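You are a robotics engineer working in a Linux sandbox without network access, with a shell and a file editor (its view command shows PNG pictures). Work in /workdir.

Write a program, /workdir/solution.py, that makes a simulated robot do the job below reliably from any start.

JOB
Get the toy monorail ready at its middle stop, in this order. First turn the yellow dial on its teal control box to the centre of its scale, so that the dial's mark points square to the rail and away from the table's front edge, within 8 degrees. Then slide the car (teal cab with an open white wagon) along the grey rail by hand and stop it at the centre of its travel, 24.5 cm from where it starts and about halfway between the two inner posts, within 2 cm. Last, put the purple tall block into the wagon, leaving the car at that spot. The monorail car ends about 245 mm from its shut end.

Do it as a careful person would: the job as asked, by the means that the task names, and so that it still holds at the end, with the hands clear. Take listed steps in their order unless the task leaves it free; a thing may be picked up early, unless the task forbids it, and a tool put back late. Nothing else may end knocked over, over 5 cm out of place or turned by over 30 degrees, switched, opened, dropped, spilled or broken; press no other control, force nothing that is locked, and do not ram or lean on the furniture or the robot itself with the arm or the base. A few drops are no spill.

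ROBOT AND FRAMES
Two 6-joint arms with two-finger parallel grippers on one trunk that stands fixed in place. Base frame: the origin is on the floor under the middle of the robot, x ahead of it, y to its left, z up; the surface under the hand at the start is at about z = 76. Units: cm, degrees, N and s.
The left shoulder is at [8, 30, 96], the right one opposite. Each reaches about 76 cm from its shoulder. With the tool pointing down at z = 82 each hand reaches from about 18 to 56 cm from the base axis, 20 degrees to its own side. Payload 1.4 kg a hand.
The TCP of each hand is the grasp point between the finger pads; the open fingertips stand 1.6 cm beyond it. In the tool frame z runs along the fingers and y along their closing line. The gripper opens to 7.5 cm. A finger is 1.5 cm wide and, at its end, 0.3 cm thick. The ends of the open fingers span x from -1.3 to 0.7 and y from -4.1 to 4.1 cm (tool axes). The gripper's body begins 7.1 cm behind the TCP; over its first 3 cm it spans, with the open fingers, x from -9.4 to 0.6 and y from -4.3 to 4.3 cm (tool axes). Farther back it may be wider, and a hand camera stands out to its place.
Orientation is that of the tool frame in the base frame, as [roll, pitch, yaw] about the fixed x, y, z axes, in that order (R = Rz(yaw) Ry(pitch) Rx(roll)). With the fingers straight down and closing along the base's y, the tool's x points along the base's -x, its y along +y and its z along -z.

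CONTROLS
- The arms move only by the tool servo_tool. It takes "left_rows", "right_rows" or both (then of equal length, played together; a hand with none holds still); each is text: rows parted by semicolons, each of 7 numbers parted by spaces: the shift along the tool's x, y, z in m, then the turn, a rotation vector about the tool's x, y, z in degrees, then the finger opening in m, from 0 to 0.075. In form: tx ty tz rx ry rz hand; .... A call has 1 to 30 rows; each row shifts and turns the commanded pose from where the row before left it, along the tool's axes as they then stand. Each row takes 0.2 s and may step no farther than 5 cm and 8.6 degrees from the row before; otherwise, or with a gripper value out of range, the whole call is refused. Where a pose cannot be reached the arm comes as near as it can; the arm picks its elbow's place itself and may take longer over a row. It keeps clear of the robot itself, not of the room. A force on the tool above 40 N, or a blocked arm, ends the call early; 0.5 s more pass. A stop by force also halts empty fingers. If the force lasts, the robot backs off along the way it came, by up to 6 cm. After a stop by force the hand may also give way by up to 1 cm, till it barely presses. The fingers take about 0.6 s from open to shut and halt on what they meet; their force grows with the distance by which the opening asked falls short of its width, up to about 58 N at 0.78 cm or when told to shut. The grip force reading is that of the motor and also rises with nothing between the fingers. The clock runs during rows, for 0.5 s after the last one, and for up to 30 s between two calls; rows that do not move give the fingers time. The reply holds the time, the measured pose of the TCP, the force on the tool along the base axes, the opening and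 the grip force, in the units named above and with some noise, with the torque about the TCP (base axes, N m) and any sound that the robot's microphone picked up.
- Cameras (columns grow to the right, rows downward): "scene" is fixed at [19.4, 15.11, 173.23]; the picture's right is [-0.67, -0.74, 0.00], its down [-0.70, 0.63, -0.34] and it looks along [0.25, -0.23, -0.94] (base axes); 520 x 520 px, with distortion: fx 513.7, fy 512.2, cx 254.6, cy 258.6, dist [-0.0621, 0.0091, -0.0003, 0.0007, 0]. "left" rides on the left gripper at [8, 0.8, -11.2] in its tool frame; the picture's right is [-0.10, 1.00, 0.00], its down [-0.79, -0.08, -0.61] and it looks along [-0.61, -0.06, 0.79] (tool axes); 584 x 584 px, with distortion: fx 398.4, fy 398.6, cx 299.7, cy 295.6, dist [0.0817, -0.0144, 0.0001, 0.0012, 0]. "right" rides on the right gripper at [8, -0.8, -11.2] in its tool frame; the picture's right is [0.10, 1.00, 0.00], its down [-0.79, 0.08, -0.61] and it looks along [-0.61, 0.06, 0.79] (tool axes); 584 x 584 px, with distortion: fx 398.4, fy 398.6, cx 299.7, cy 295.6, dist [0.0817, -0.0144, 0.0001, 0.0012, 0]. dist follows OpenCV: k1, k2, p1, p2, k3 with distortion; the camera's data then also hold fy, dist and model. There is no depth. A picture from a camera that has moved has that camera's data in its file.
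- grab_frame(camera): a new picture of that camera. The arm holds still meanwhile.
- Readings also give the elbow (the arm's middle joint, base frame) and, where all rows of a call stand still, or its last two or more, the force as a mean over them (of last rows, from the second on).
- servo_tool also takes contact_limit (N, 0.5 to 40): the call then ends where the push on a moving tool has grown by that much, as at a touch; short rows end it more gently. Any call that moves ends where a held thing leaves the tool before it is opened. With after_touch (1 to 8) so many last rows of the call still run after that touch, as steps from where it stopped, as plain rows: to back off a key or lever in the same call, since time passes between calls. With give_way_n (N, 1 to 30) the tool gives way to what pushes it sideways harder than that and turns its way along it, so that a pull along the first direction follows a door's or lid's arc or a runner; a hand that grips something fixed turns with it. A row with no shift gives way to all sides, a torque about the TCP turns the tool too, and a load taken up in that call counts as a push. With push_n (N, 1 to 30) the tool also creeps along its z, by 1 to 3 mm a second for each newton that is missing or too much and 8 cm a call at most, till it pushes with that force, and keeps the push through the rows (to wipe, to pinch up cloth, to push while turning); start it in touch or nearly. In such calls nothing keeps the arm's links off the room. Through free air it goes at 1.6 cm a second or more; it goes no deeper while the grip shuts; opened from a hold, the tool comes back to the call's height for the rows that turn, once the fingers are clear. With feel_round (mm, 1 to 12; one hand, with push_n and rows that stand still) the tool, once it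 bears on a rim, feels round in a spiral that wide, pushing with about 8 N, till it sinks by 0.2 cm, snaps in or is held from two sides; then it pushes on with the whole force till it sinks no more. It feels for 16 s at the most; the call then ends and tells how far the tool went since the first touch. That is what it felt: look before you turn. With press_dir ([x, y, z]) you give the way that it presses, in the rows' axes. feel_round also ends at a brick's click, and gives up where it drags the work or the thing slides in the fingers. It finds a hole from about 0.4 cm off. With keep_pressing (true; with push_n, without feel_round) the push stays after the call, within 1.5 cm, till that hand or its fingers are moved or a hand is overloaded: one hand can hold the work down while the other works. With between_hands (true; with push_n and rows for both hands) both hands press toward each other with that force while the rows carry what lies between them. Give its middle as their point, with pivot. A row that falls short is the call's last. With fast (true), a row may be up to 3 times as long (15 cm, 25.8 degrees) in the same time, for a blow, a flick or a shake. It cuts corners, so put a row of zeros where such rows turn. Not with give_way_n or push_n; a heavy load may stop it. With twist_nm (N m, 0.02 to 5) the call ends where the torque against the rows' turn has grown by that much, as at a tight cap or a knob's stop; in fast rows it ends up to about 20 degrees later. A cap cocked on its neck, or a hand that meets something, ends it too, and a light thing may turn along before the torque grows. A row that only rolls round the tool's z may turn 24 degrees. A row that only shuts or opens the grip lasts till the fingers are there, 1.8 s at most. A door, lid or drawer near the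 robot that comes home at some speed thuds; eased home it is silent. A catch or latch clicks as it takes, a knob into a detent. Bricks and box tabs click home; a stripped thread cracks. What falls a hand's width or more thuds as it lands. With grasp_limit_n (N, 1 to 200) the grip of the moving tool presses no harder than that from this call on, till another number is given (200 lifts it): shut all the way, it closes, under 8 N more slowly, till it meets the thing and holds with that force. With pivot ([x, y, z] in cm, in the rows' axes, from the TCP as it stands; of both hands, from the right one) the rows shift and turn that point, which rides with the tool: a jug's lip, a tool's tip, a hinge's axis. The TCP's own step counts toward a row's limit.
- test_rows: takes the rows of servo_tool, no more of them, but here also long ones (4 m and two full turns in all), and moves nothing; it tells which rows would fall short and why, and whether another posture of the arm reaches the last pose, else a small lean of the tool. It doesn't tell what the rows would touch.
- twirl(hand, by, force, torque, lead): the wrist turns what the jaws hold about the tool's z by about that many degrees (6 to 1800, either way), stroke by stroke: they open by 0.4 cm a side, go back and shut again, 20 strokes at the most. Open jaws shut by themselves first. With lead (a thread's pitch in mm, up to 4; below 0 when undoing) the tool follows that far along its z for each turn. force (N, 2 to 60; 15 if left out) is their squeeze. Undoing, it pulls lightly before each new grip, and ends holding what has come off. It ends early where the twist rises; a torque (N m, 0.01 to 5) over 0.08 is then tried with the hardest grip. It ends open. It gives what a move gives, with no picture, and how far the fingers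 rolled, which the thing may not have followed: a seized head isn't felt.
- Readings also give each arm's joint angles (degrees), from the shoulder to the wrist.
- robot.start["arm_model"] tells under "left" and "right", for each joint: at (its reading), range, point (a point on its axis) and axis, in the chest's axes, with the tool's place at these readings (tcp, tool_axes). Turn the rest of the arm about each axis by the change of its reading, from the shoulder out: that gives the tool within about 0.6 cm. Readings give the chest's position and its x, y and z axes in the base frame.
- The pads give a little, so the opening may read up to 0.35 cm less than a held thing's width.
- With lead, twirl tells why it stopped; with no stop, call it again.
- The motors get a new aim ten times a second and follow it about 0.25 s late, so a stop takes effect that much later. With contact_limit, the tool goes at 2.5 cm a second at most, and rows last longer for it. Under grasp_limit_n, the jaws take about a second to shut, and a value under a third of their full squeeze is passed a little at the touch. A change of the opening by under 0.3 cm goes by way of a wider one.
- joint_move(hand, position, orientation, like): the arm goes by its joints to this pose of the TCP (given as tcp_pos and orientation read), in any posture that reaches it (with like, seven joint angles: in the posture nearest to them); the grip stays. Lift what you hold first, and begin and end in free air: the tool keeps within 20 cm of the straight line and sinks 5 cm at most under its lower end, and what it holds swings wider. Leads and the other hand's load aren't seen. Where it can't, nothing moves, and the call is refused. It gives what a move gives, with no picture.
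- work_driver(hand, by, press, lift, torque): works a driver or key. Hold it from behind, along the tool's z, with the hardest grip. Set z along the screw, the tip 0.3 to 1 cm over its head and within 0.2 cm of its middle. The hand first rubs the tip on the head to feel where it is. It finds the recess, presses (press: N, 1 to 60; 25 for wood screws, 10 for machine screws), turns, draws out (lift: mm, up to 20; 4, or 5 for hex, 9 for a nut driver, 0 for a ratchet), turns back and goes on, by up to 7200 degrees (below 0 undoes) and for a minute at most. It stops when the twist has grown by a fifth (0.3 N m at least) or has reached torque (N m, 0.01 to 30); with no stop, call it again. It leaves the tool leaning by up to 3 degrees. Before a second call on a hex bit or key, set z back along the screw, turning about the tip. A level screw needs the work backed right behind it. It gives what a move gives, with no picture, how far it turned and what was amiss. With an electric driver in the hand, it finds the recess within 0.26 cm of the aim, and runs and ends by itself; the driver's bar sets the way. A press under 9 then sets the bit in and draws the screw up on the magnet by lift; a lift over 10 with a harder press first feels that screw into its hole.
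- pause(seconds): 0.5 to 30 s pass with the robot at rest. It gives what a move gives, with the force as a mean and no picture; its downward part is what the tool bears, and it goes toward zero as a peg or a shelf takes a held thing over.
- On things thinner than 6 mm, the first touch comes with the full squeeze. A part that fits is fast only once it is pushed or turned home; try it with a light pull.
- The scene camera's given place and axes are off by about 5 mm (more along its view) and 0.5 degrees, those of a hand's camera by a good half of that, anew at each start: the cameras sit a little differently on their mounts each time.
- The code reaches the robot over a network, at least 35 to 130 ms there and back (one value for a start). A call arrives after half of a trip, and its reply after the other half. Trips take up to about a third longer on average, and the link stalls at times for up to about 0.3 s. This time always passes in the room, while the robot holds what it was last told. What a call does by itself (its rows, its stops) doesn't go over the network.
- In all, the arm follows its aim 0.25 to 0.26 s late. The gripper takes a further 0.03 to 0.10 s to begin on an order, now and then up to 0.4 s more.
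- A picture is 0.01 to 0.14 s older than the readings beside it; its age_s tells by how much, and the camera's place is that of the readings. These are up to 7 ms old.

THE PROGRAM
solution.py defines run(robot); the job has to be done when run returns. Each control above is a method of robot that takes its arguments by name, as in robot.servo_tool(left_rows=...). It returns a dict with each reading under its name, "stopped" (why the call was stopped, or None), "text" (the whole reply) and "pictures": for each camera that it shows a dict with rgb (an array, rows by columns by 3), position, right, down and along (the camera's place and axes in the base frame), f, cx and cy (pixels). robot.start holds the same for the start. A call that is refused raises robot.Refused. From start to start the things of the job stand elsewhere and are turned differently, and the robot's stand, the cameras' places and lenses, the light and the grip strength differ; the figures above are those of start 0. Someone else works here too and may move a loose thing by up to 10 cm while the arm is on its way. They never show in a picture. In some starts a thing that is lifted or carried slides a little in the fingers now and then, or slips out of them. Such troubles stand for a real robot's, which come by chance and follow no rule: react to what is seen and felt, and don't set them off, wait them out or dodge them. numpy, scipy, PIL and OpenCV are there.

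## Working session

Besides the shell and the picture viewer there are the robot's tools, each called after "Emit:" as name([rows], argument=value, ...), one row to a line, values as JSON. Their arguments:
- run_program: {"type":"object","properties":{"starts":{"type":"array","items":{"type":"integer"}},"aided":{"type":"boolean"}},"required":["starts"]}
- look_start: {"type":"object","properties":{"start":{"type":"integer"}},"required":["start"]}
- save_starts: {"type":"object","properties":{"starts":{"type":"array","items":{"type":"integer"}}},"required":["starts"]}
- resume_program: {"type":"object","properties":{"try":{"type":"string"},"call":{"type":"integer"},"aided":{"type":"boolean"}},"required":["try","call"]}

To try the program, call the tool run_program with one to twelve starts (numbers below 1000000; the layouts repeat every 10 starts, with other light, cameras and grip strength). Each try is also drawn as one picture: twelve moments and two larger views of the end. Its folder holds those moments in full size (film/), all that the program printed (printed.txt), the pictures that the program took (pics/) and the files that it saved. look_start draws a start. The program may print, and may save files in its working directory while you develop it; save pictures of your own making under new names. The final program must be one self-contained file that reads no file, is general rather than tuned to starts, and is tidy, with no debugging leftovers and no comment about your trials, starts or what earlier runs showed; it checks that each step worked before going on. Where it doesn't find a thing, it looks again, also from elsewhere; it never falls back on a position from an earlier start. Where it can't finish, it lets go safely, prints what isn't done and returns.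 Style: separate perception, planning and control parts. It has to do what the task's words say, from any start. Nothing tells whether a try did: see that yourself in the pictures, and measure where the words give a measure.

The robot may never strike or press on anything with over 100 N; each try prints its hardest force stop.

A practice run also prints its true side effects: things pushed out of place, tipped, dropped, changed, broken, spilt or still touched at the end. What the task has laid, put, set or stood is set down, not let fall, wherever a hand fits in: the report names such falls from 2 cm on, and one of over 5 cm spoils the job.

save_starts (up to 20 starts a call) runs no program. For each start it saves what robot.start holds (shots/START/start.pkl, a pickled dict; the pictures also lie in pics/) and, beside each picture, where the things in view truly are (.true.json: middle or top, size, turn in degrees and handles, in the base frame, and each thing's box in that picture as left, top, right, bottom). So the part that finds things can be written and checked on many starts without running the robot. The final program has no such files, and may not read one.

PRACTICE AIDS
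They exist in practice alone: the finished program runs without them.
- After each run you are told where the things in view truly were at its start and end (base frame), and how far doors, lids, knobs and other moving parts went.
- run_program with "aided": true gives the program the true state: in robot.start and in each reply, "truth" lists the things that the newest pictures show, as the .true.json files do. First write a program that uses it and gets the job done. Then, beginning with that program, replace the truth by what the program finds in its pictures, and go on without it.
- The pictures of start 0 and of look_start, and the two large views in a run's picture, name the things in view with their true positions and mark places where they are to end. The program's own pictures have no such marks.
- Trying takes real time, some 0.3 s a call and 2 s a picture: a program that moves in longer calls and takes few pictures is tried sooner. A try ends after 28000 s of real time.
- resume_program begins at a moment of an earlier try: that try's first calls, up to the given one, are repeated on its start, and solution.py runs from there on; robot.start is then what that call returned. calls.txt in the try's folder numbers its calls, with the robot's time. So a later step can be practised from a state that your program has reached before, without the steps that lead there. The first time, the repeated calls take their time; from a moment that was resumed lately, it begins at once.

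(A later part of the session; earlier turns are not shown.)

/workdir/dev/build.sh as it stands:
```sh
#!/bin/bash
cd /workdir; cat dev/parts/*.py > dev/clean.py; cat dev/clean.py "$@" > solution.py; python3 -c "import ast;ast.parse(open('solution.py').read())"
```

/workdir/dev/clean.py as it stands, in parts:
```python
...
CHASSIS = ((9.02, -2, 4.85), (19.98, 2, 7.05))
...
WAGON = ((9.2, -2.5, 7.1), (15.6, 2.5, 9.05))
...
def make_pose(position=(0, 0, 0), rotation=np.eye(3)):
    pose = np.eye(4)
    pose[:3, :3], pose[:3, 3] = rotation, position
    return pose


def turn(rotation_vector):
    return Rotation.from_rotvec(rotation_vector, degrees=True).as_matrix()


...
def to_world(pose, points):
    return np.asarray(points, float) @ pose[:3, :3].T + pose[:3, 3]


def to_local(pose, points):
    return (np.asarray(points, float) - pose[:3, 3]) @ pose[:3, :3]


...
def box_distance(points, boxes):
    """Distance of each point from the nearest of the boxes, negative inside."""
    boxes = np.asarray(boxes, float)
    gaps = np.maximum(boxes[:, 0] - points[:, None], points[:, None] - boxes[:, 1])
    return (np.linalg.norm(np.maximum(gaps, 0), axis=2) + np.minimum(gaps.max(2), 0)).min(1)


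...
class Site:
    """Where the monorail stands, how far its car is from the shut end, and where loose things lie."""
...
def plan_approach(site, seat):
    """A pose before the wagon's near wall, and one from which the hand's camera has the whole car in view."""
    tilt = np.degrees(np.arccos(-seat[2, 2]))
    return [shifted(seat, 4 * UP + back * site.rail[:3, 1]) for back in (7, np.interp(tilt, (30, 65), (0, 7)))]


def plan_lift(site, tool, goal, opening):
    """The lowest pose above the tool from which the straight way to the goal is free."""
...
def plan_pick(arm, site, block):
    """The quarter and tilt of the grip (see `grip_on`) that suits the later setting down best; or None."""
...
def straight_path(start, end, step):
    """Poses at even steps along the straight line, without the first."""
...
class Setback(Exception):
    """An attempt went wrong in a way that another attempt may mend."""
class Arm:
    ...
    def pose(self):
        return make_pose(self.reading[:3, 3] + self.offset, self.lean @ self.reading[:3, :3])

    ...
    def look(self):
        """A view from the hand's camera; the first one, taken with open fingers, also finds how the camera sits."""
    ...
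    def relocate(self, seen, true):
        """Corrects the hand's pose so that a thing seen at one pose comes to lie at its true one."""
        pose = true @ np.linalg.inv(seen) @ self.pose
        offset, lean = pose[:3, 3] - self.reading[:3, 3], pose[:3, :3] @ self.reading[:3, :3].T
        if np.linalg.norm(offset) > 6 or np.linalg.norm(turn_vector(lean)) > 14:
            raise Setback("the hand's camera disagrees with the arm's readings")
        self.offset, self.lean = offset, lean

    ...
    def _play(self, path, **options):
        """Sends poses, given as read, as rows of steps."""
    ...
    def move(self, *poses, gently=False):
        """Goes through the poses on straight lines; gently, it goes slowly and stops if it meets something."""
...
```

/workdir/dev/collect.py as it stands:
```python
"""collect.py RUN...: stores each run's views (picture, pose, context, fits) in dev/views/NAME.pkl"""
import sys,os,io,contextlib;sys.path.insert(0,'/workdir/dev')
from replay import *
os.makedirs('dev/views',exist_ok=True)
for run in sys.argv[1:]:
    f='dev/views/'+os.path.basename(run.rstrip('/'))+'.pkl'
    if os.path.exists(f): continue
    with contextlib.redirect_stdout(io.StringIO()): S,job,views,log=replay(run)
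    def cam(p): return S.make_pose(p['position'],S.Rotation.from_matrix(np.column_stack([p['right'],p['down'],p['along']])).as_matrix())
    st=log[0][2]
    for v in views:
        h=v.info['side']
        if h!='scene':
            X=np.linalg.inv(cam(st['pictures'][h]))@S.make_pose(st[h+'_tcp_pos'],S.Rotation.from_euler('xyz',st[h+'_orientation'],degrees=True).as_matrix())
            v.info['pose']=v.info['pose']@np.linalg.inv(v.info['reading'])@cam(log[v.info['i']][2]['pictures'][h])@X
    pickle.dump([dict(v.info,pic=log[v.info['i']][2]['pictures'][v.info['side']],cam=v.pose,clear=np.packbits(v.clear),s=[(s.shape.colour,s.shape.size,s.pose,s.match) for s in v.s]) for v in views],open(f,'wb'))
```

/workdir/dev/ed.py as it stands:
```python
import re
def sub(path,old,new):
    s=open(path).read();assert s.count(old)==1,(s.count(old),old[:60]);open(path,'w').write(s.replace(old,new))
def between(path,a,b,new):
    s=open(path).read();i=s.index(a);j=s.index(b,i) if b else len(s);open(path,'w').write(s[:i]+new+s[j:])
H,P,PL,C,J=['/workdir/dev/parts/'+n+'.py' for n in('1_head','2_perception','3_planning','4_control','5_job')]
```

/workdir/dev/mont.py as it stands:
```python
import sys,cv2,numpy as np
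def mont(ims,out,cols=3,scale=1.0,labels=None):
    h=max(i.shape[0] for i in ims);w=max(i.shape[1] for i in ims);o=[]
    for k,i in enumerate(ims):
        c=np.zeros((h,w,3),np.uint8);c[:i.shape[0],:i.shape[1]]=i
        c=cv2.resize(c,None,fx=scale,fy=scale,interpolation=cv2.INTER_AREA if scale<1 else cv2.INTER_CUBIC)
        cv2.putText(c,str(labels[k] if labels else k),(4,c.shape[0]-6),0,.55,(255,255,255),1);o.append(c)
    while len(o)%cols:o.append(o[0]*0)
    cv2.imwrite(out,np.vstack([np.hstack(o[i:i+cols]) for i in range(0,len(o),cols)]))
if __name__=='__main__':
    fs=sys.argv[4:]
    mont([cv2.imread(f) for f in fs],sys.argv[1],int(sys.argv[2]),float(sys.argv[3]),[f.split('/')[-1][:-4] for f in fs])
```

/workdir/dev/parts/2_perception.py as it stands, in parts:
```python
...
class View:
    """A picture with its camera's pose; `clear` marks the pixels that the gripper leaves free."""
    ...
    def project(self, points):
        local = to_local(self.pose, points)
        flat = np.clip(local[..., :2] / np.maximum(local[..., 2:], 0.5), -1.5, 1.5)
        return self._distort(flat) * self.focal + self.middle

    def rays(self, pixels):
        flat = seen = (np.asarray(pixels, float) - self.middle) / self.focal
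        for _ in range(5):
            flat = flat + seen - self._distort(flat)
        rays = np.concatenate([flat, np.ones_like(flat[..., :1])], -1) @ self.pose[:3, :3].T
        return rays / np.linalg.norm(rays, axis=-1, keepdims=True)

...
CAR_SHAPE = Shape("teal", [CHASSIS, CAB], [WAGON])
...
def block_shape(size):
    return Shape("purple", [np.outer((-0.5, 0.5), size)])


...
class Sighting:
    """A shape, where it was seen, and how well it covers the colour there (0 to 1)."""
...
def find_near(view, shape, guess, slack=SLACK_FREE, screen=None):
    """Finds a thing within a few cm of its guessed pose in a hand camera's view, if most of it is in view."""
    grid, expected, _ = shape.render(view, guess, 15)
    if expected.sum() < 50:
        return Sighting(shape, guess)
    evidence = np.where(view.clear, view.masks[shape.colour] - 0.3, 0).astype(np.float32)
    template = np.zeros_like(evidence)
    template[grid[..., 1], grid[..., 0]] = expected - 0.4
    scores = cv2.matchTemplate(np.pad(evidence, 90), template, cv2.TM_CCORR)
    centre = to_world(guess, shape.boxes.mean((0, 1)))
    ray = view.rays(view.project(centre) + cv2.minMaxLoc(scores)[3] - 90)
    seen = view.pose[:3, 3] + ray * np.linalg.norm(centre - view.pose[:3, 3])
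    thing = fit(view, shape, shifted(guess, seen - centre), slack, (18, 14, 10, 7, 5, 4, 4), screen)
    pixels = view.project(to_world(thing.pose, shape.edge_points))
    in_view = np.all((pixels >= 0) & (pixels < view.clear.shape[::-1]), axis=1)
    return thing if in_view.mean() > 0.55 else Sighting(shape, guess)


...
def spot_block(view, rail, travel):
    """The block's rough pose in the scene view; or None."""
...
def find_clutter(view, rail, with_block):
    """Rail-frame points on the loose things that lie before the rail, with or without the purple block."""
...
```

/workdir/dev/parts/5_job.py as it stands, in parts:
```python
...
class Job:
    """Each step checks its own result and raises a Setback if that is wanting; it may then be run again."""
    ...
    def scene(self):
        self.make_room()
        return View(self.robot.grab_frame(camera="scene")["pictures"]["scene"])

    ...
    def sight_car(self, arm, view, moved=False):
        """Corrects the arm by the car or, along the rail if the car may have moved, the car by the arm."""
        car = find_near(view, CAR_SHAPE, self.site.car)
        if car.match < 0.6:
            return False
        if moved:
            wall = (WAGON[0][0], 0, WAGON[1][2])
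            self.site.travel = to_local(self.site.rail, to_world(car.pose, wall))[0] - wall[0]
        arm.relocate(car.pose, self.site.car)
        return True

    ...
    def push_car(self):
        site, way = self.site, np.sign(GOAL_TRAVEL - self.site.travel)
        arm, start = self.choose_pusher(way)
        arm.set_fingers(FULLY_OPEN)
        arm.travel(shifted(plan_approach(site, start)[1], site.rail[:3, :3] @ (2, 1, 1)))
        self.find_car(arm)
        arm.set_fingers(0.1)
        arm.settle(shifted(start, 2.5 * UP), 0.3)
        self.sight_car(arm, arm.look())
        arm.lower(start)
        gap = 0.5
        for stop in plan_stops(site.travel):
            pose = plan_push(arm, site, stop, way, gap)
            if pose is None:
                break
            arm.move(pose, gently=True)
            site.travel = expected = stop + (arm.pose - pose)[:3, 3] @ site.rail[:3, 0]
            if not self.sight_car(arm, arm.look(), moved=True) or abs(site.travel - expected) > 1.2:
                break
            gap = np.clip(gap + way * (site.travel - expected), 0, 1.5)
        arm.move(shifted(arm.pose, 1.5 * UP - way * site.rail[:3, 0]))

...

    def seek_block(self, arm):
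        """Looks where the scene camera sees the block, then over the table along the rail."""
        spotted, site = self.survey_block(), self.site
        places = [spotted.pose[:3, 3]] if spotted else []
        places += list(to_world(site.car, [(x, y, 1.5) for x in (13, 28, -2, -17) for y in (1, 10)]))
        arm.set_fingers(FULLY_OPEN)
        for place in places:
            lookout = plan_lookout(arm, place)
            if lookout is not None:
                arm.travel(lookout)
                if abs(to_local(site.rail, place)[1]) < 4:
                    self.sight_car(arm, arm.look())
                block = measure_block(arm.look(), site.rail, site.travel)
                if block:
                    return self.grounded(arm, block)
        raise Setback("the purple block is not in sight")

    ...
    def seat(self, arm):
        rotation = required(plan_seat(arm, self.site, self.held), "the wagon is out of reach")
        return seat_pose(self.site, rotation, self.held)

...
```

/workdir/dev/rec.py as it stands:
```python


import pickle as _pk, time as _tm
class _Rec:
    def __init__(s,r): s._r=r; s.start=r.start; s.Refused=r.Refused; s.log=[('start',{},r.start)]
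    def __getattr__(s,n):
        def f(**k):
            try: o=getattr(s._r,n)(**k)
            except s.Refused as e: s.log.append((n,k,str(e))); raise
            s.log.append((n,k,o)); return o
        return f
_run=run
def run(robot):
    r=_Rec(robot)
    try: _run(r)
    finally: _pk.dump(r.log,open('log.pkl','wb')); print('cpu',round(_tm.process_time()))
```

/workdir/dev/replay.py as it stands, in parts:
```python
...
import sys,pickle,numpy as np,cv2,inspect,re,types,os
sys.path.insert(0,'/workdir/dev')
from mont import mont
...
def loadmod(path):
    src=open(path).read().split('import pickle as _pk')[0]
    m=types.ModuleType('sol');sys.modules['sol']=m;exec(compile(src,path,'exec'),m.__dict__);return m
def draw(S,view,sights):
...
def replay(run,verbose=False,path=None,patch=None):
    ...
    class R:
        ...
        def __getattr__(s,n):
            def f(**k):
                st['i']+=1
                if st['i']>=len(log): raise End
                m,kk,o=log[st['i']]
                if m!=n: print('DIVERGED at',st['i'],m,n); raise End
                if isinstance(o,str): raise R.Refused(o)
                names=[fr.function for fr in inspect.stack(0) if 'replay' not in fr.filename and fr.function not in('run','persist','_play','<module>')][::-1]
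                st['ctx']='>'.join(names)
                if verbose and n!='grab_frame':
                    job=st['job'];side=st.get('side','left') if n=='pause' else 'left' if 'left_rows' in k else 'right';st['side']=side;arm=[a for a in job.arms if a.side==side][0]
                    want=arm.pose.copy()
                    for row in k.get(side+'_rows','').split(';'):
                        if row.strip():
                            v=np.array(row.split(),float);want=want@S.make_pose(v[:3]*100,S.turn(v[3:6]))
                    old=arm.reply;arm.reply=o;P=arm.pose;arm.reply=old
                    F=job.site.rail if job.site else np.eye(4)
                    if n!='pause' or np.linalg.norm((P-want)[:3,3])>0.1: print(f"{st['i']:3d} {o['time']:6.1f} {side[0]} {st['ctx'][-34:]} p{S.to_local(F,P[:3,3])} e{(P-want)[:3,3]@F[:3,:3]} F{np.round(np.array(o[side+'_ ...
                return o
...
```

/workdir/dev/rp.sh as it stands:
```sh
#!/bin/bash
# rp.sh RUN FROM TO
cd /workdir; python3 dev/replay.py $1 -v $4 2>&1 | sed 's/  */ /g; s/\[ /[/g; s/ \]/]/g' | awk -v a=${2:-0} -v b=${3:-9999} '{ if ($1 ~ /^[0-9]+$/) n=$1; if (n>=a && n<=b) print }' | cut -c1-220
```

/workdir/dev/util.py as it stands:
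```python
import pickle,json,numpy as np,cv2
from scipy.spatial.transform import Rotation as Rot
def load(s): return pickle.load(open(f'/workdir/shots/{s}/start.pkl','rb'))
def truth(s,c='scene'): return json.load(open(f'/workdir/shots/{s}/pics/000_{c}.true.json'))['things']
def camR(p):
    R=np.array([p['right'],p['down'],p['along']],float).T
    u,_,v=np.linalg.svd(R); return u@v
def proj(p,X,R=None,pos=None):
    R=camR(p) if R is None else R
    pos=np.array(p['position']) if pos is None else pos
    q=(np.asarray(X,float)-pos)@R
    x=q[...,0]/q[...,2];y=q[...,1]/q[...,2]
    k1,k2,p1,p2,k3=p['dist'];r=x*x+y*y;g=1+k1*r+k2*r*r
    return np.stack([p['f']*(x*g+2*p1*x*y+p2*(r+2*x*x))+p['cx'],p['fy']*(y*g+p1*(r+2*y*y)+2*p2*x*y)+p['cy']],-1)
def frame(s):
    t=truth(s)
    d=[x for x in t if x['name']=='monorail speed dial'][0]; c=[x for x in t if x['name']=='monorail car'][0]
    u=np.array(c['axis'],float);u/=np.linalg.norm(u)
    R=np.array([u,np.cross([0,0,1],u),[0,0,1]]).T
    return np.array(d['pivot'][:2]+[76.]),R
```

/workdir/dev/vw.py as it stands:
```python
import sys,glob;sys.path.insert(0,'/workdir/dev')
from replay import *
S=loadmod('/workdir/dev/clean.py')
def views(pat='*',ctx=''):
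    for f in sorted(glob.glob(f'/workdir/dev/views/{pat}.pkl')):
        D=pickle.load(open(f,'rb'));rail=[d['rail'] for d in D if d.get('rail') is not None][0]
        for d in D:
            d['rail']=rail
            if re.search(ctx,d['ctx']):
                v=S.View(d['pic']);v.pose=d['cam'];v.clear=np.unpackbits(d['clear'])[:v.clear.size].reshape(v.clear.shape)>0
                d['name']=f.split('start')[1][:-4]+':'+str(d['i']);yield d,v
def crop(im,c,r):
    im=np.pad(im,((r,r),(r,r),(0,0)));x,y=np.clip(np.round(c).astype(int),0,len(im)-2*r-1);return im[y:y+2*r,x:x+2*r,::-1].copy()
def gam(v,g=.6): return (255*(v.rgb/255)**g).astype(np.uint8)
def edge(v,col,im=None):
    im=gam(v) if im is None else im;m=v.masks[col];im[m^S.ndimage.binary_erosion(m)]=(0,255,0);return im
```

```bash
cd /workdir; cat > dev/summ.py <<'EOF'
"""summ.py RUN...: one line per run: did the block move, slide, worst forces."""
import sys,io,contextlib;sys.path.insert(0,'/workdir/dev')
from replay import *
for run in sys.argv[1:]:
    rec=dict(load=[],pick=[],rel=[])
    def patch(S):
        ml=S.measure_load
        def f(view,tool,held):
            o=ml(view,tool,held);rec['load'].append(None if o is None else (round(float((tool[:3,:3]@(o.pose-rec['h'].pose)[:3,3])[2]),2),round(float(o.match),2)));return o
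        S.measure_load=f
        pb=S.Job.pick_block
        def g(self,arm,block):
            pb(self,arm,block);rec['h']=self.held;rec['pick'].append(S.to_local(self.site.rail,(arm.pose@self.held.pose)[:3,3])[:2])
        S.Job.pick_block=g
    with contextlib.redirect_stdout(io.StringIO()): S,job,views,log=replay(run,patch=patch)
    sc=[S.spot_block(v,job.site.rail,-30) for v in [S.View(log[0][2]['pictures']['scene'])]+[v for v in views if 'seek_block' in v.info['ctx'] and v.info['side']=='scene']]
    F=max(np.linalg.norm(o[h+'_wrist_force']) for _,_,o in log if isinstance(o,dict) for h in('left','right') if h+'_wrist_force' in o)
    snd=[(i,s[:60]) for i,(_,_,o) in enumerate(log) if isinstance(o,dict) for s in re.findall(r'(?im)^.*(?:sound|heard).*$',o.get('text',''))]
    print(run[5:],'scene',*[None if b is None else np.round(S.to_local(job.site.rail,b.pose[:3,3])[:2],1) for b in sc],'pick',*np.round(rec['pick'],1),'load',*rec['load'],f'F{F:.0f}',[x for x in snd if 'click' not in x[1]])
EOF
(python3 dev/summ.py runs/009* runs/010_start{9,10,11} > /tmp/a &  python3 dev/summ.py runs/010_start1[2-8] > /tmp/b; wait; cat /tmp/a /tmp/b)
```

```text
009_start1 scene [36.1  9.3] [36.2  9.2] pick [36.9  9. ] load (-0.01, 0.88) (0.01, 0.88) (0.02, 0.89) F14 []
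009_start2 scene [43.4 15.5] [43.4 15.5] pick [43.9 15.1] load (0.04, 0.9) (0.07, 0.89) (0.26, 0.83) F15 []
009_start7 scene [33.1 13.1] [33.2 13.1] pick [33.9 13.6] load (-0.21, 0.94) (-0.22, 0.92) (-0.23, 0.94) F17 []
009_start8 scene [36.4 11.9] [36.4 11.9] pick [36.6 11.8] load (0.0, 0.91) (-0.05, 0.91) (-0.03, 0.94) F15 []
010_start9 scene [36.4 15.7] [36.4 15.7] pick [37.3 16.4] load (-0.02, 0.94) (-0.12, 0.92) (-0.09, 0.93) F14 []
010_start10 scene [36.2 14.2] [36.2 14.2] pick [37.1 15.5] load (0.02, 0.93) (0.03, 0.92) (-0.03, 0.92) F15 []
010_start11 scene [36.1  9.1] [36.1  9.1] pick [36.6  9.2] load (-0.0, 0.92) (0.02, 0.91) (0.03, 0.91) F16 []
010_start12 scene [43.4 15.4] [43.4 15.4] pick [43.9 15.5] load (0.14, 0.93) (-0.24, 0.93) None F17 []
010_start13 scene [39.3 15.5] [39.3 15.5] pick [39.9 15.8] load (-0.17, 0.88) (-0.15, 0.9) (-0.14, 0.91) F14 []
010_start14 scene [37.7 14.3] [37.7 14.3] pick [38.7 14.8] load (0.26, 0.93) (0.26, 0.93) (0.26, 0.93) F14 []
010_start15 scene [39.3 10.3] [39.1 10.6] pick [38.4 10.2] load (0.01, 0.93) (0.08, 0.95) (0.05, 0.95) F10 []
010_start16 scene [42.6  9.7] [42.6  9.7] pick [44.2 10.5] load (0.39, 0.9) (0.42, 0.92) (0.43, 0.92) F11 []
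010_start17 scene [33.2 13.1] [33.2 13. ] pick [32.9 13.3] load (0.02, 0.93) (0.03, 0.93) (-0.01, 0.93) F15 []
010_start18 scene [36.8 12. ] [36.8 12. ] pick [36.9 12.1] load (0.26, 0.93) (0.26, 0.92) (0.29, 0.93) F16 []
```

```bash
cd /workdir; cat > dev/pv.py <<'EOF'
"""pv.py CTX RUN...: montage of the views whose context matches, one row per run."""
import sys,io,contextlib;sys.path.insert(0,'/workdir/dev')
from replay import *
rows=[]
for run in sys.argv[2:]:
    with contextlib.redirect_stdout(io.StringIO()): S,job,views,log=replay(run)
    r=[]
    for v in views:
        if re.search(sys.argv[1],v.info['ctx']):
            s=[S.replace(x,pose=v.info['pose']@x.pose) if np.linalg.norm(x.pose[:3,3])<10 else x for x in v.s]
            im=draw(S,v,s)[...,::-1]
            im=cv2.resize(im[:340,60:524] if v.info['side']!='scene' else im[120:500],(300,220),interpolation=cv2.INTER_AREA)
            r.append(cv2.putText(im,f"{run.split('start')[1]}:{v.info['i']}",(2,12),0,.45,(0,0,255),1))
    rows+=[r[i:i+6] for i in range(0,len(r),6)]
n=max(map(len,rows));cv2.imwrite('/tmp/m.png',np.vstack([np.hstack(r+[r[0]*0]*(n-len(r))) for r in rows]))
EOF
python3 dev/pv.py 'pick_block|place_block' runs/010_start{12,17,18,16}; dev/rp.sh runs/010_start12 100 124 | cut -d' ' -f1,4- | grep -v come_to
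```

```text
101 [1.97 2.97 2.83] at [-19.8 45.78 -75.05] rot [-46.1 -106.7 -30.8] match 0.93
101 24.31 at [24.26 -0.57 -0.55] rot [-4.9 -0.4 -0.4] match 0.78
102 load_block>place_block>settle>move p[36.23 0.76 10.47] e[-0.3 -0.01 -1.54] F[5 -8 -1] w2.92 
104 load_block>place_block>settle>move p[36.53 0.87 11.21] e[-0. -0. -0.82] F[5 -7 -1] w2.92 
107
107 24.31 at [24.57 0.81 0.06] rot [1.9 0.5 -1.4] match 0.85
108 load_block>place_block>settle>move p[36.49 1.08 11.69] e[-0.04 0.19 -0.23] F[0 1 -2] w2.92 
109 load_block>place_block>settle>move p[36.68 0.72 12.77] e[0.12 -0.12 0.83] F[-3 3 -1] w2.92 
111 lock>place_block>lower>settle>move p[36.58 0.6 12.69] e[0.02 -0.13 1.08] F[-1 2 0] w2.92 
113 lock>place_block>lower>settle>move p[36.61 0.75 12.29] e[0.06 -0. 0.68] F[-1 2 1] w2.92 
114 lock>place_block>lower>settle>move p[36.48 0.95 10.25] e[-0.09 0.24 -0.37] F[-3 6 2] w2.92 
115 lock>place_block>lower>settle>move p[36.55 0.82 10.22] e[-0.02 0.01 0.29] F[-6 11 3] w2.92 
117 24.31 at [24.15 0.34 -0.11] rot [-1.1 -0.1 -1.8] match 0.83
118 lock>place_block>lower>settle>move p[36.57 0.56 10.36] e[0.04 -0.23 0.45] F[3 -5 2] w2.92 
119 lock>place_block>lower>settle>move p[36.6 0.63 10.33] e[0.08 -0.17 0.42] F[1 -3 2] w2.92 
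121 24.31 at [24.47 0.22 -0.04] rot [-0.4 -0.2 -0.4] match 0.84
122 ck>place_block>release>set_fingers p[36.43 0.48 10.21] e[-0.03 0.05 -0.12] F[0 1 2] w3.64 
123 ck>place_block>release>settle>move p[36.27 1.03 10.21] e[-0.1 0.45 -3.3] F[-4 5 -2] w3.64 
```

View /tmp/m.png

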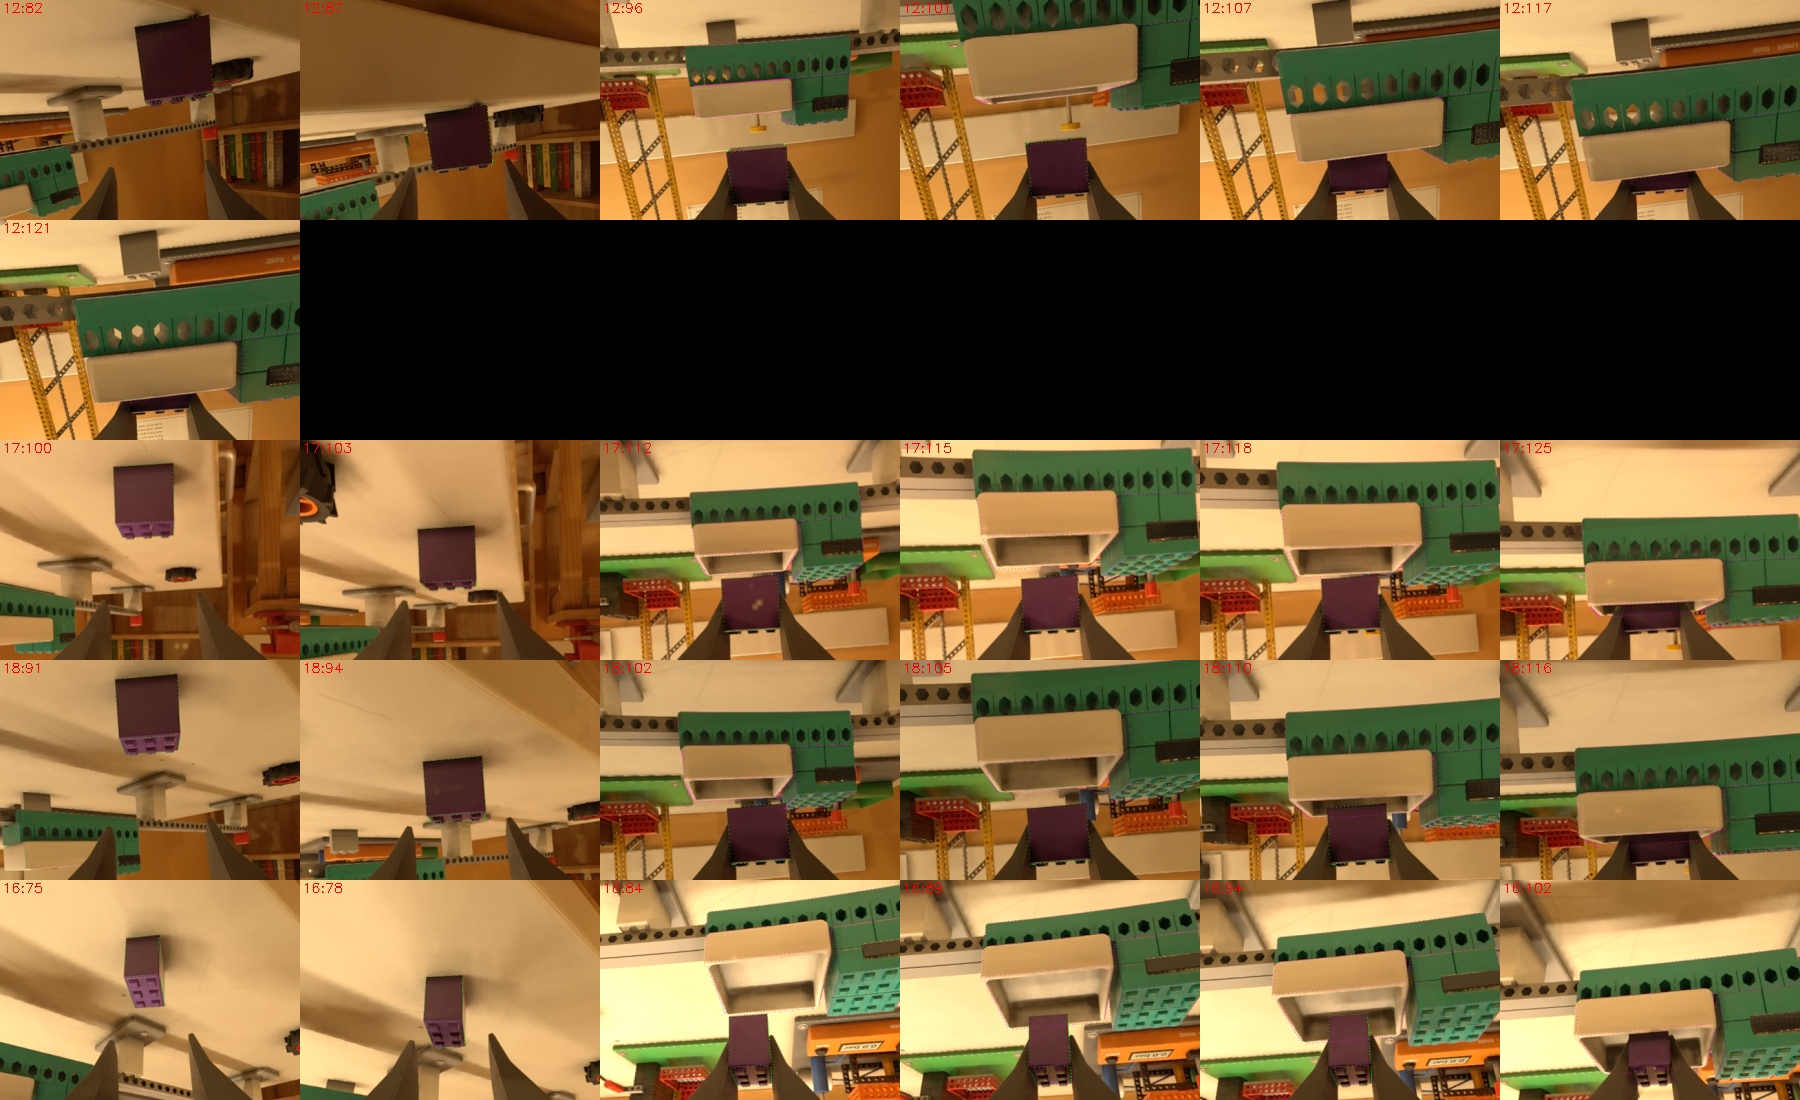

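```bash
cd /workdir; cat > /tmp/e.py <<'EOF'
import sys;sys.path.insert(0,'dev')
from ed import *
sub(P,'''    def rays(self, pixels):''','''    def frames(self, points):
        pixels = self.project(points)
        return np.all((pixels >= 0) & (pixels < self.clear.shape[::-1]), axis=-1)

    def rays(self, pixels):''')
sub(P,'''    pixels = view.project(to_world(thing.pose, shape.edge_points))
    in_view = np.all((pixels >= 0) & (pixels < view.clear.shape[::-1]), axis=1)
    return thing if in_view.mean() > 0.55 else Sighting(shape, guess)
''','''    return thing if view.frames(to_world(thing.pose, shape.edge_points)).mean() > 0.55 else Sighting(shape, guess)


def measure_car(view, guess):
    """The car's pose in a hand camera's view; None without its lower edge, which the fit needs."""
    if not view.frames(to_world(guess, (np.mean(WAGON, 0)[0], CHASSIS[1][1], CHASSIS[0][2] - 0.1))):
        return None
    car = find_near(view, CAR_SHAPE, guess)
    return car.pose if car.match > 0.6 else None
''')
sub(J,'''        car = find_near(view, CAR_SHAPE, self.site.car)
        if car.match < 0.6:''','''        car = measure_car(view, self.site.car)
        if car is None:''')
sub(J,'to_world(car.pose, wall)','to_world(car, wall)')
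sub(J,'arm.relocate(car.pose, self.site.car)','arm.relocate(car, self.site.car)')
sub(J,'''            if not self.sight_car(arm, arm.look(), moved=True) or abs(site.travel - expected) > 1.2:
                break
''','''            followed = self.sight_car(arm, arm.look(), moved=True) and abs(site.travel - expected) < 1.2
            if not followed or arm.pose[2, 3] - pose[2, 3] > 0.9:
                break
''')
EOF
python3 /tmp/e.py; dev/build.sh dev/rec.py; python3 dev/collect.py runs/009* runs/010* ; cat > dev/t12.py <<'EOF'
import sys,time;sys.path.insert(0,'dev')
from vw import *
from util import load,truth,frame
s=int(sys.argv[1]);size=S.BLOCK_LYING if 'L' in sys.argv else S.BLOCK_STANDING
d=load(s)
class R: start=d
job=S.Job(R);v=S.View(d['pictures']['scene']);T=S.make_pose(*frame(s))
site=job.site=S.Site(T,24.5,S.find_clutter(v,T,False) if s%10 not in(5,6) else np.zeros((0,3)));a=job.arms[0];tm=0
print('layout',s,size,'u=',list(range(22,57,5)))
for y in (15,12,9,6,3,0,-3,-6):
    o=[]
    for x in range(22,57,5):
        c=''
        for yaw in(0,30,60):
            b=S.Sighting(S.block_shape(size),T@S.make_pose((x,y,size[2]/2),S.turn(yaw*S.UP)));t=time.time()
            if S.box_distance(np.array([[x,y,.3]]),S.FEET)[0]<1.2 or len(site.clutter) and np.linalg.norm(site.clutter[:,:2]-(x,y),axis=1).min()<1.8: c+=' ##';continue
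            p=S.plan_pick(a,site,b);tm=max(tm,time.time()-t);c+=f'{p[1]:3d}' if p else '  .'
        o.append(c)
    print(f'{y:3d}',' |'.join(o))
print(f'max {tm:.1f}s')
EOF
(python3 dev/t12.py 2 > /tmp/a & python3 dev/t12.py 0 L > /tmp/b; wait; cat /tmp/a /tmp/b)
python3 - <<'EOF'
import sys;sys.path.insert(0,'/workdir/dev')
from vw import *
import collections
n=collections.Counter();r=collections.Counter()
for d,v in list(views('009*','car|place'))+list(views('010*','car|place')):
    if d['side']=='scene': continue
    g=d['rail']@S.make_pose((d['travel'],0,0));k=d['ctx'].split('>')[-2];n[k]+=1
    if not v.frames(S.to_world(g,(12.4,2,4.75))): print(d['name'],k,[round(float(s[3]),2) for s in d['s'] if s[0]=='teal'],end='; ')
print(n)
EOF
```

```text
layout 2 (2.97, 1.97, 2.83) u= [22, 27, 32, 37, 42, 47, 52]
 15  70 70 70 | 70 70 70 | 70 70 70 | 70 70 70 | 70 70 70 | 70 70 70 | 70 70 70
 12  65 65 55 | ## ## ## | 70 70 55 | 70 70 55 | 70 70 55 | 70 70 55 | ## ## ##
  9  65 65 70 | ## ## ## | 70 60 70 | 70 70 50 | 70 70 50 | 70 70  . | ## ## ##
  6  40 40 55 | 40 55 45 | 55 55 50 | 55 55 50 |  . 55  . |  .  .  . |  .  .  .
  3  50  .  . | ## ## ## |  .  .  . |  .  .  . |  .  .  . | ## ## ## |  .  .  .
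  0   .  .  . | ## ## ## |  .  .  . |  .  .  . |  .  .  . | ## ## ## |  .  .  .
 -3   .  .  . | ## ## ## |  .  .  . |  .  .  . |  .  .  . | ## ## ## |  .  .  .
 -6   .  .  . |  .  .  . |  .  .  . |  .  .  . |  .  .  . |  .  .  . |  .  .  .
max 1.3s
layout 0 (2.9, 2.9, 1.97) u= [22, 27, 32, 37, 42, 47, 52]
 15  55 55 55 | 55 55 55 | 55 55 55 | 55 55 55 | 55 55 55 | 55 55 55 | 50 55 55
 12  ## ## ## | ## ## ## | 55 55 55 | 55 55 55 | 55 55 55 | 55 55 50 | ## ## ##
  9   0 50 50 | ## ## ## | 55 55 55 | 55 55 55 | 55 55 50 | 55 55 50 | ## ## ##
  6  50 25 45 | 50 50 35 | 55 50 50 | 55 50 40 | 55 50 50 | 55 50  . |  . 50 50
  3  50  .  . | ## ## ## |  .  .  . |  .  .  . |  .  .  . | ## ## ## |  .  .  .
  0   .  .  . | ## ## ## |  .  .  . |  .  .  . |  .  .  . | ## ## ## |  .  .  .
 -3   .  .  . | ## ## ## |  .  .  . |  .  .  . |  .  .  . | ## ## ## |  .  .  .
 -6   .  .  . |  .  .  . |  .  .  . |  .  .  . |  .  .  . |  .  .  . |  .  .  .
max 1.0s
2:40 push_car [0.93]; 2:90 sight_load [0.83]; 2:93 sight_load [0.78]; 8:36 push_car [0.87]; 8:86 sight_load [0.88]; 10:87 sight_load [0.87]; 12:101 sight_load [0.78]; 13:85 sight_load [0.87]; 14:111 sight_load [0.87]; 17:77 push_car [0.96]; 17:115 sight_load [0.91]; 9:104 sight_load [0.89]; Counter({'push_car': 109, 'sight_load': 42, 'find_car': 20, 'place_block': 15})
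```

```bash
cd /workdir; cat > /tmp/e.py <<'EOF'
import sys;sys.path.insert(0,'dev')
from ed import *
sub(PL,"for back in (7, np.interp(tilt, (30, 65), (0, 7)))]","for back in (8, np.interp(tilt, (25, 70), (0, 8)))]")
sub('dev/replay.py',"split('import pickle as _pk')[0]","split('import pickle as _pk')[0]")
EOF
python3 /tmp/e.py; cat > dev/inject.py <<'EOF'


_n=dict(scene=0,stops=0,place=0)
_scene=Job.scene
def _sc(self):
    v=_scene(self);_n['scene']+=1
    if _n['scene']==1:
        for m in v.masks.values(): m[:]=False
    return v
if 'blank' in _FAULTS: Job.scene=_sc
_stops=plan_stops
def _st(travel):
    _n['stops']+=1;s=_stops(travel)
    return np.r_[s,27.5] if travel<20 else s
if 'over' in _FAULTS: plan_stops=_st
_place=Job.place_block
def place_block(self,arm):
    _n['place']+=1
    if 'stuck' in _FAULTS: raise Setback('harness: no placing')
    if _n['place']<=_DROPS:
        before,_=plan_approach(self.site,self.seat(arm));lift=plan_lift(self.site,arm.pose,before,arm.width)
        path=straight_path(lift,before,1)
        arm.move(lift,path[len(path)*_n['place']//3])
        arm.opening=arm.width+1;arm._play([arm.reading]*3);arm.opening=0
    _place(self,arm)
Job.place_block=place_block
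EOF
echo -e "\n_FAULTS={'blank','over'};_DROPS=2" > /tmp/f.py; dev/build.sh /tmp/f.py dev/inject.py dev/rec.py
```

```text
(no output)
```

Emit:
run_program(starts=[8,6,4], aided=true)

```text
start 8: the program ran to its end; ended at 286 s after 205 calls; force stops 0; side effects: none; picture: runs/011_start8/film.png
truly, at the start (base frame, cm): monorail speed dial middle [40.3, -19.1, 81.4], turned to -40.0 degrees (shut -60.0, open 60.0); monorail car middle [51.1, -8.3, 83.1], slid to 0.0 (shut 0.0, open 49.0); 30 mm tall block middle [57.6, 15.2, 77.5], turned -88.0 degrees; monorail wagon top [49.1, -10.3, 83.4], turned -135.0 degrees; 30 mm tall block middle [25.2, -38.5, 77.5], turned -121.0 degrees; 40 mm tall block middle [54.9, -22.9, 77.5], turned -155.0 degrees; 30 mm tall block middle [22.3, -44.1, 77.5], turned -129.0 degrees; 27 mm gear middle [18.4, -25.5, 76.4], turned 135.0 degrees; monorail cord middle [61.1, -41.4, 77.7]; 40 mm tall block middle [36.8, -6.0, 77.5], turned 108.0 degrees; model lift crank middle [66.0, -30.1, 82.2], turned to -0.0 degrees (shut 0.0, open 360.0); 28 mm wheel middle [52.3, 7.6, 76.7], turned -122.0 degrees; 40 mm axle middle [47.6, 4.9, 76.3], turned -16.0 degrees; 50 mm tall block middle [41.5, -1.5, 77.5], turned 152.0 degrees; 44 mm wheel middle [72.8, 29.6, 76.7], turned 61.0 degrees; test table second drawer middle [55.7, -7.6, 66.0], slid to 0.0 (shut 0.0, open 33.0)
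truly, at the end (base frame, cm): monorail speed dial middle [40.3, -19.1, 81.4], turned to -0.5 degrees (shut -60.0, open 60.0); monorail car middle [69.2, 9.8, 83.1], slid to 25.59 (shut 0.0, open 49.0); 30 mm tall block middle [67.0, 7.9, 84.4], turned -134.0 degrees; monorail wagon top [67.2, 7.8, 83.4], turned -135.0 degrees; 30 mm tall block middle [16.7, -47.0, 77.5], turned -137.0 degrees; 30 mm tall block middle [22.3, -44.1, 77.5], turned -129.0 degrees; 30 mm tall block middle [13.9, -52.6, 77.5], turned -145.0 degrees; 30 mm tall block middle [25.2, -38.5, 77.5], turned -121.0 degrees; colour sorter sort button middle [30.2, -56.4, 79.6], slid to -0.0 (shut 0.0, open 0.3); colour sorter switch middle [37.4, -47.9, 80.4], turned to -0.0 degrees (shut 0.0, open 50.0); 27 mm gear middle [18.4, -25.5, 76.4], turned 135.0 degrees; colour sorter fork middle [43.7, -62.1, 84.5], slid to 0.0 (shut -8.0, open 8.0)
truly, parts that move: monorail speed dial turns from -60 (shut) to 60 (open) degrees: -40 at the start, -40.1 to -0.5 on the way, -0.5 at the end; monorail car slides from 0 (shut) to 490 (open) mm: 0 at the start, 0 to 277.2 on the way, 255.9 at the end; model lift crank turns from 0 (shut) to 360 (open) degrees: -0 at the start, -0 to -0 on the way, -0 at the end; test table second drawer slides from 0 (shut) to 330 (open) mm: 0 at the start, 0 to 0 on the way, 0 at the end; model lift cage slides from 0 (shut) to 280 (open) mm: -0 at the start, -0 to -0 on the way, -0 at the end; test table third drawer slides from 0 (shut) to 330 (open) mm: 0 at the start, 0 to 0 on the way, 0 at the end; colour sorter fork slides from -80 (shut) to 80 (open) mm: 0 at the start, 0 to 0 on the way, 0 at the end; colour sorter switch turns from 0 (shut) to 50 (open) degrees: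 -0 at the start, -0 to -0 on the way, -0 at the end
survey, attempt 1: the monorail is not in sight
The dial stands 0.1 degrees from the centre of its scale.
The car stands 25.2 cm from its shut end.
load_block, attempt 1: the block slipped out of the fingers
load_block, attempt 2: the block slipped out of the fingers
The block is in the wagon, and the car 25.3 cm from its shut end.
The job is done.
cpu 14

start 6: the program ran to its end; ended at 265 s after 193 calls; force stops 0; side effects: none; picture: runs/011_start6/film.png
truly, at the start (base frame, cm): monorail speed dial middle [47.0, 10.0, 81.4], turned to -40.0 degrees (shut -60.0, open 60.0); monorail car middle [47.0, 25.3, 83.1], slid to 0.0 (shut 0.0, open 49.0); 30 mm tall block middle [36.9, 53.3, 77.5], turned 44.0 degrees; monorail wagon top [47.0, 22.4, 83.4], turned -90.0 degrees; 50 mm tall block middle [35.4, 27.7, 77.5], turned -163.0 degrees; 47 mm gear middle [36.0, -30.0, 76.4], turned -180.0 degrees; 40 mm tall block middle [35.3, 21.2, 77.5], turned 153.0 degrees; 40 mm axle middle [35.2, 36.4, 76.3], turned 29.0 degrees; 30 mm tall block middle [52.0, -28.1, 77.5], turned -100.0 degrees; 30 mm tall block middle [50.0, -22.1, 77.5], turned -92.0 degrees; 30 mm building block middle [36.0, -18.1, 76.8], turned -180.0 degrees; 28 mm wheel middle [36.6, 41.7, 76.7], turned -77.0 degrees; 30 mm tall block middle [52.0, -16.1, 77.5], turned -84.0 degrees; 27 mm gear middle [36.0, -10.0, 76.4], turned -180.0 degrees; 40 mm tall block middle [60.0, 21.9, 77.5], turned -110.0 degrees; test table second drawer middle [49.8, 29.0, 66.0], slid to 0.0 (shut 0.0, open 33.0)
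truly, at the end (base frame, cm): monorail speed dial middle [47.0, 10.0, 81.4], turned to -0.2 degrees (shut -60.0, open 60.0); monorail car middle [47.0, 50.6, 83.1], slid to 25.25 (shut 0.0, open 49.0); 30 mm tall block middle [47.3, 47.7, 84.4], turned -90.0 degrees; monorail wagon top [47.0, 47.7, 83.4], turned -90.0 degrees; 28 mm wheel middle [36.6, 41.7, 76.7], turned -77.0 degrees; 40 mm axle middle [35.2, 36.4, 76.3], turned 29.0 degrees; 50 mm tall block middle [35.4, 27.7, 77.5], turned -163.0 degrees; 47 mm gear middle [36.0, -30.0, 76.4], turned -180.0 degrees; dynamo lamp crank middle [41.5, -63.7, 81.8], turned to 0.0 degrees (shut 0.0, open 360.0); 44 mm wheel middle [35.5, 71.8, 76.7], turned 106.0 degrees; 40 mm tall block middle [35.3, 21.2, 77.5], turned 153.0 degrees; 30 mm building block middle [36.0, -18.1, 76.8], turned -180.0 degrees; 30 mm tall block middle [52.0, -28.1, 77.5], turned -100.0 degrees
truly, parts that move: monorail speed dial turns from -60 (shut) to 60 (open) degrees: -40 at the start, -40 to -0.2 on the way, -0.2 at the end; monorail car slides from 0 (shut) to 490 (open) mm: 0 at the start, 0 to 268.8 on the way, 252.5 at the end; test table second drawer slides from 0 (shut) to 330 (open) mm: 0 at the start, 0 to 0 on the way, 0 at the end; test table third drawer slides from 0 (shut) to 330 (open) mm: 0 at the start, 0 to 0 on the way, 0 at the end; colour sorter sort button slides from 0 (shut) to 3 (open) mm: -0 at the start, -0 to -0 on the way, -0 at the end; dynamo lamp crank turns from 0 (shut) to 360 (open) degrees: 0 at the start, 0 to 0 on the way, 0 at the end; model lift crank turns from 0 (shut) to 360 (open) degrees: -0 at the start, -0 to -0 on the way, -0 at the end; colour sorter switch turns from 0 (shut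) to 50 (open) degrees: -0 at the start, -0 to -0 on the way, -0 at the end
survey, attempt 1: the monorail is not in sight
The dial stands 0.4 degrees from the centre of its scale.
The car stands 24.9 cm from its shut end.
load_block, attempt 1: the block slipped out of the fingers
load_block, attempt 2: the block slipped out of the fingers
The block is in the wagon, and the car 25.0 cm from its shut end.
The job is done.
cpu 12

start 4: the program ran to its end; ended at 296 s after 194 calls; force stops 0; side effects: none; picture: runs/011_start4/film.png
truly, at the start (base frame, cm): monorail speed dial middle [43.8, -22.6, 81.4], turned to -40.0 degrees (shut -60.0, open 60.0); monorail car middle [54.7, -11.8, 83.1], slid to 0.0 (shut 0.0, open 49.0); 30 mm tall block middle [60.4, 14.3, 77.5], turned 12.0 degrees; monorail wagon top [52.6, -13.9, 83.4], turned -135.0 degrees; 40 mm tall block middle [57.1, -27.7, 77.5], turned -155.0 degrees; 27 mm gear middle [21.9, -29.0, 76.4], turned 135.0 degrees; 40 mm tall block middle [39.2, -10.7, 77.5], turned 108.0 degrees; colour sorter switch middle [41.0, -51.4, 80.4], turned to -0.0 degrees (shut 0.0, open 50.0); 50 mm tall block middle [43.8, -6.2, 77.5], turned 152.0 degrees; model lift crank middle [69.6, -33.7, 82.2], turned to -0.0 degrees (shut 0.0, open 360.0); monorail cord middle [64.6, -44.9, 77.7]; 28 mm wheel middle [54.6, 2.8, 76.7], turned -122.0 degrees; 40 mm axle middle [49.9, 0.1, 76.3], turned -16.0 degrees; test table second drawer middle [59.3, -11.2, 66.0], slid to 0.0 (shut 0.0, open 33.0); colour sorter fork middle [47.2, -65.6, 84.5], slid to 0.0 (shut -8.0, open 8.0); 44 mm wheel middle [75.0, 24.8, 76.7], turned 61.0 degrees
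truly, at the end (base frame, cm): monorail speed dial middle [43.8, -22.6, 81.4], turned to -1.3 degrees (shut -60.0, open 60.0); monorail car middle [72.2, 5.8, 83.1], slid to 24.83 (shut 0.0, open 49.0); 30 mm tall block middle [70.4, 3.4, 84.9], turned 87.0 degrees; monorail wagon top [70.2, 3.7, 83.4], turned -135.0 degrees; 30 mm tall block middle [19.0, -51.8, 77.5], turned -137.0 degrees; 30 mm tall block middle [24.6, -48.9, 77.5], turned -129.0 degrees; 30 mm tall block middle [16.1, -57.4, 77.5], turned -145.0 degrees; 47 mm gear middle [7.8, -43.1, 76.4], turned 135.0 degrees; 30 mm tall block middle [27.4, -43.3, 77.5], turned -121.0 degrees; colour sorter sort button middle [33.7, -59.9, 79.6], slid to -0.0 (shut 0.0, open 0.3); 27 mm gear middle [21.9, -29.0, 76.4], turned 135.0 degrees; colour sorter switch middle [41.0, -51.4, 80.4], turned to -0.0 degrees (shut 0.0, open 50.0); colour sorter fork middle [47.2, -65.6, 84.5], slid to 0.0 (shut -8.0, open 8.0)
truly, parts that move: monorail speed dial turns from -60 (shut) to 60 (open) degrees: -40 at the start, -40.2 to -1.3 on the way, -1.3 at the end; monorail car slides from 0 (shut) to 490 (open) mm: 0 at the start, 0 to 275.7 on the way, 248.3 at the end; colour sorter switch turns from 0 (shut) to 50 (open) degrees: -0 at the start, -0 to -0 on the way, -0 at the end; model lift crank turns from 0 (shut) to 360 (open) degrees: -0 at the start, -0 to -0 on the way, -0 at the end; test table second drawer slides from 0 (shut) to 330 (open) mm: 0 at the start, 0 to 0 on the way, 0 at the end; colour sorter fork slides from -80 (shut) to 80 (open) mm: 0 at the start, 0 to 0 on the way, 0 at the end; model lift cage slides from 0 (shut) to 280 (open) mm: -0 at the start, -0 to -0 on the way, -0 at the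 end; test table third drawer slides from 0 (shut) to 330 (open) mm: 0 at the start, 0 to 0 on the way, 0 at the end
survey, attempt 1: the monorail is not in sight
The dial stands 0.6 degrees from the centre of its scale.
The car stands 24.4 cm from its shut end.
load_block, attempt 1: the block slipped out of the fingers
load_block, attempt 2: the block slipped out of the fingers
The block is in the wagon, and the car 24.5 cm from its shut end.
The job is done.
cpu 18
```

```bash
cd /workdir; python3 - <<'EOF'
import sys;sys.path.insert(0,'dev')
from ed import *
sub('dev/replay.py',"if 'replay' not in fr.filename and fr.function not in(","if 'replay' not in fr.filename and fr.function not in('_sc',")
EOF
python3 dev/pv.py 'overviews>look' runs/011_start{8,6}
```

```text
(no output)
```

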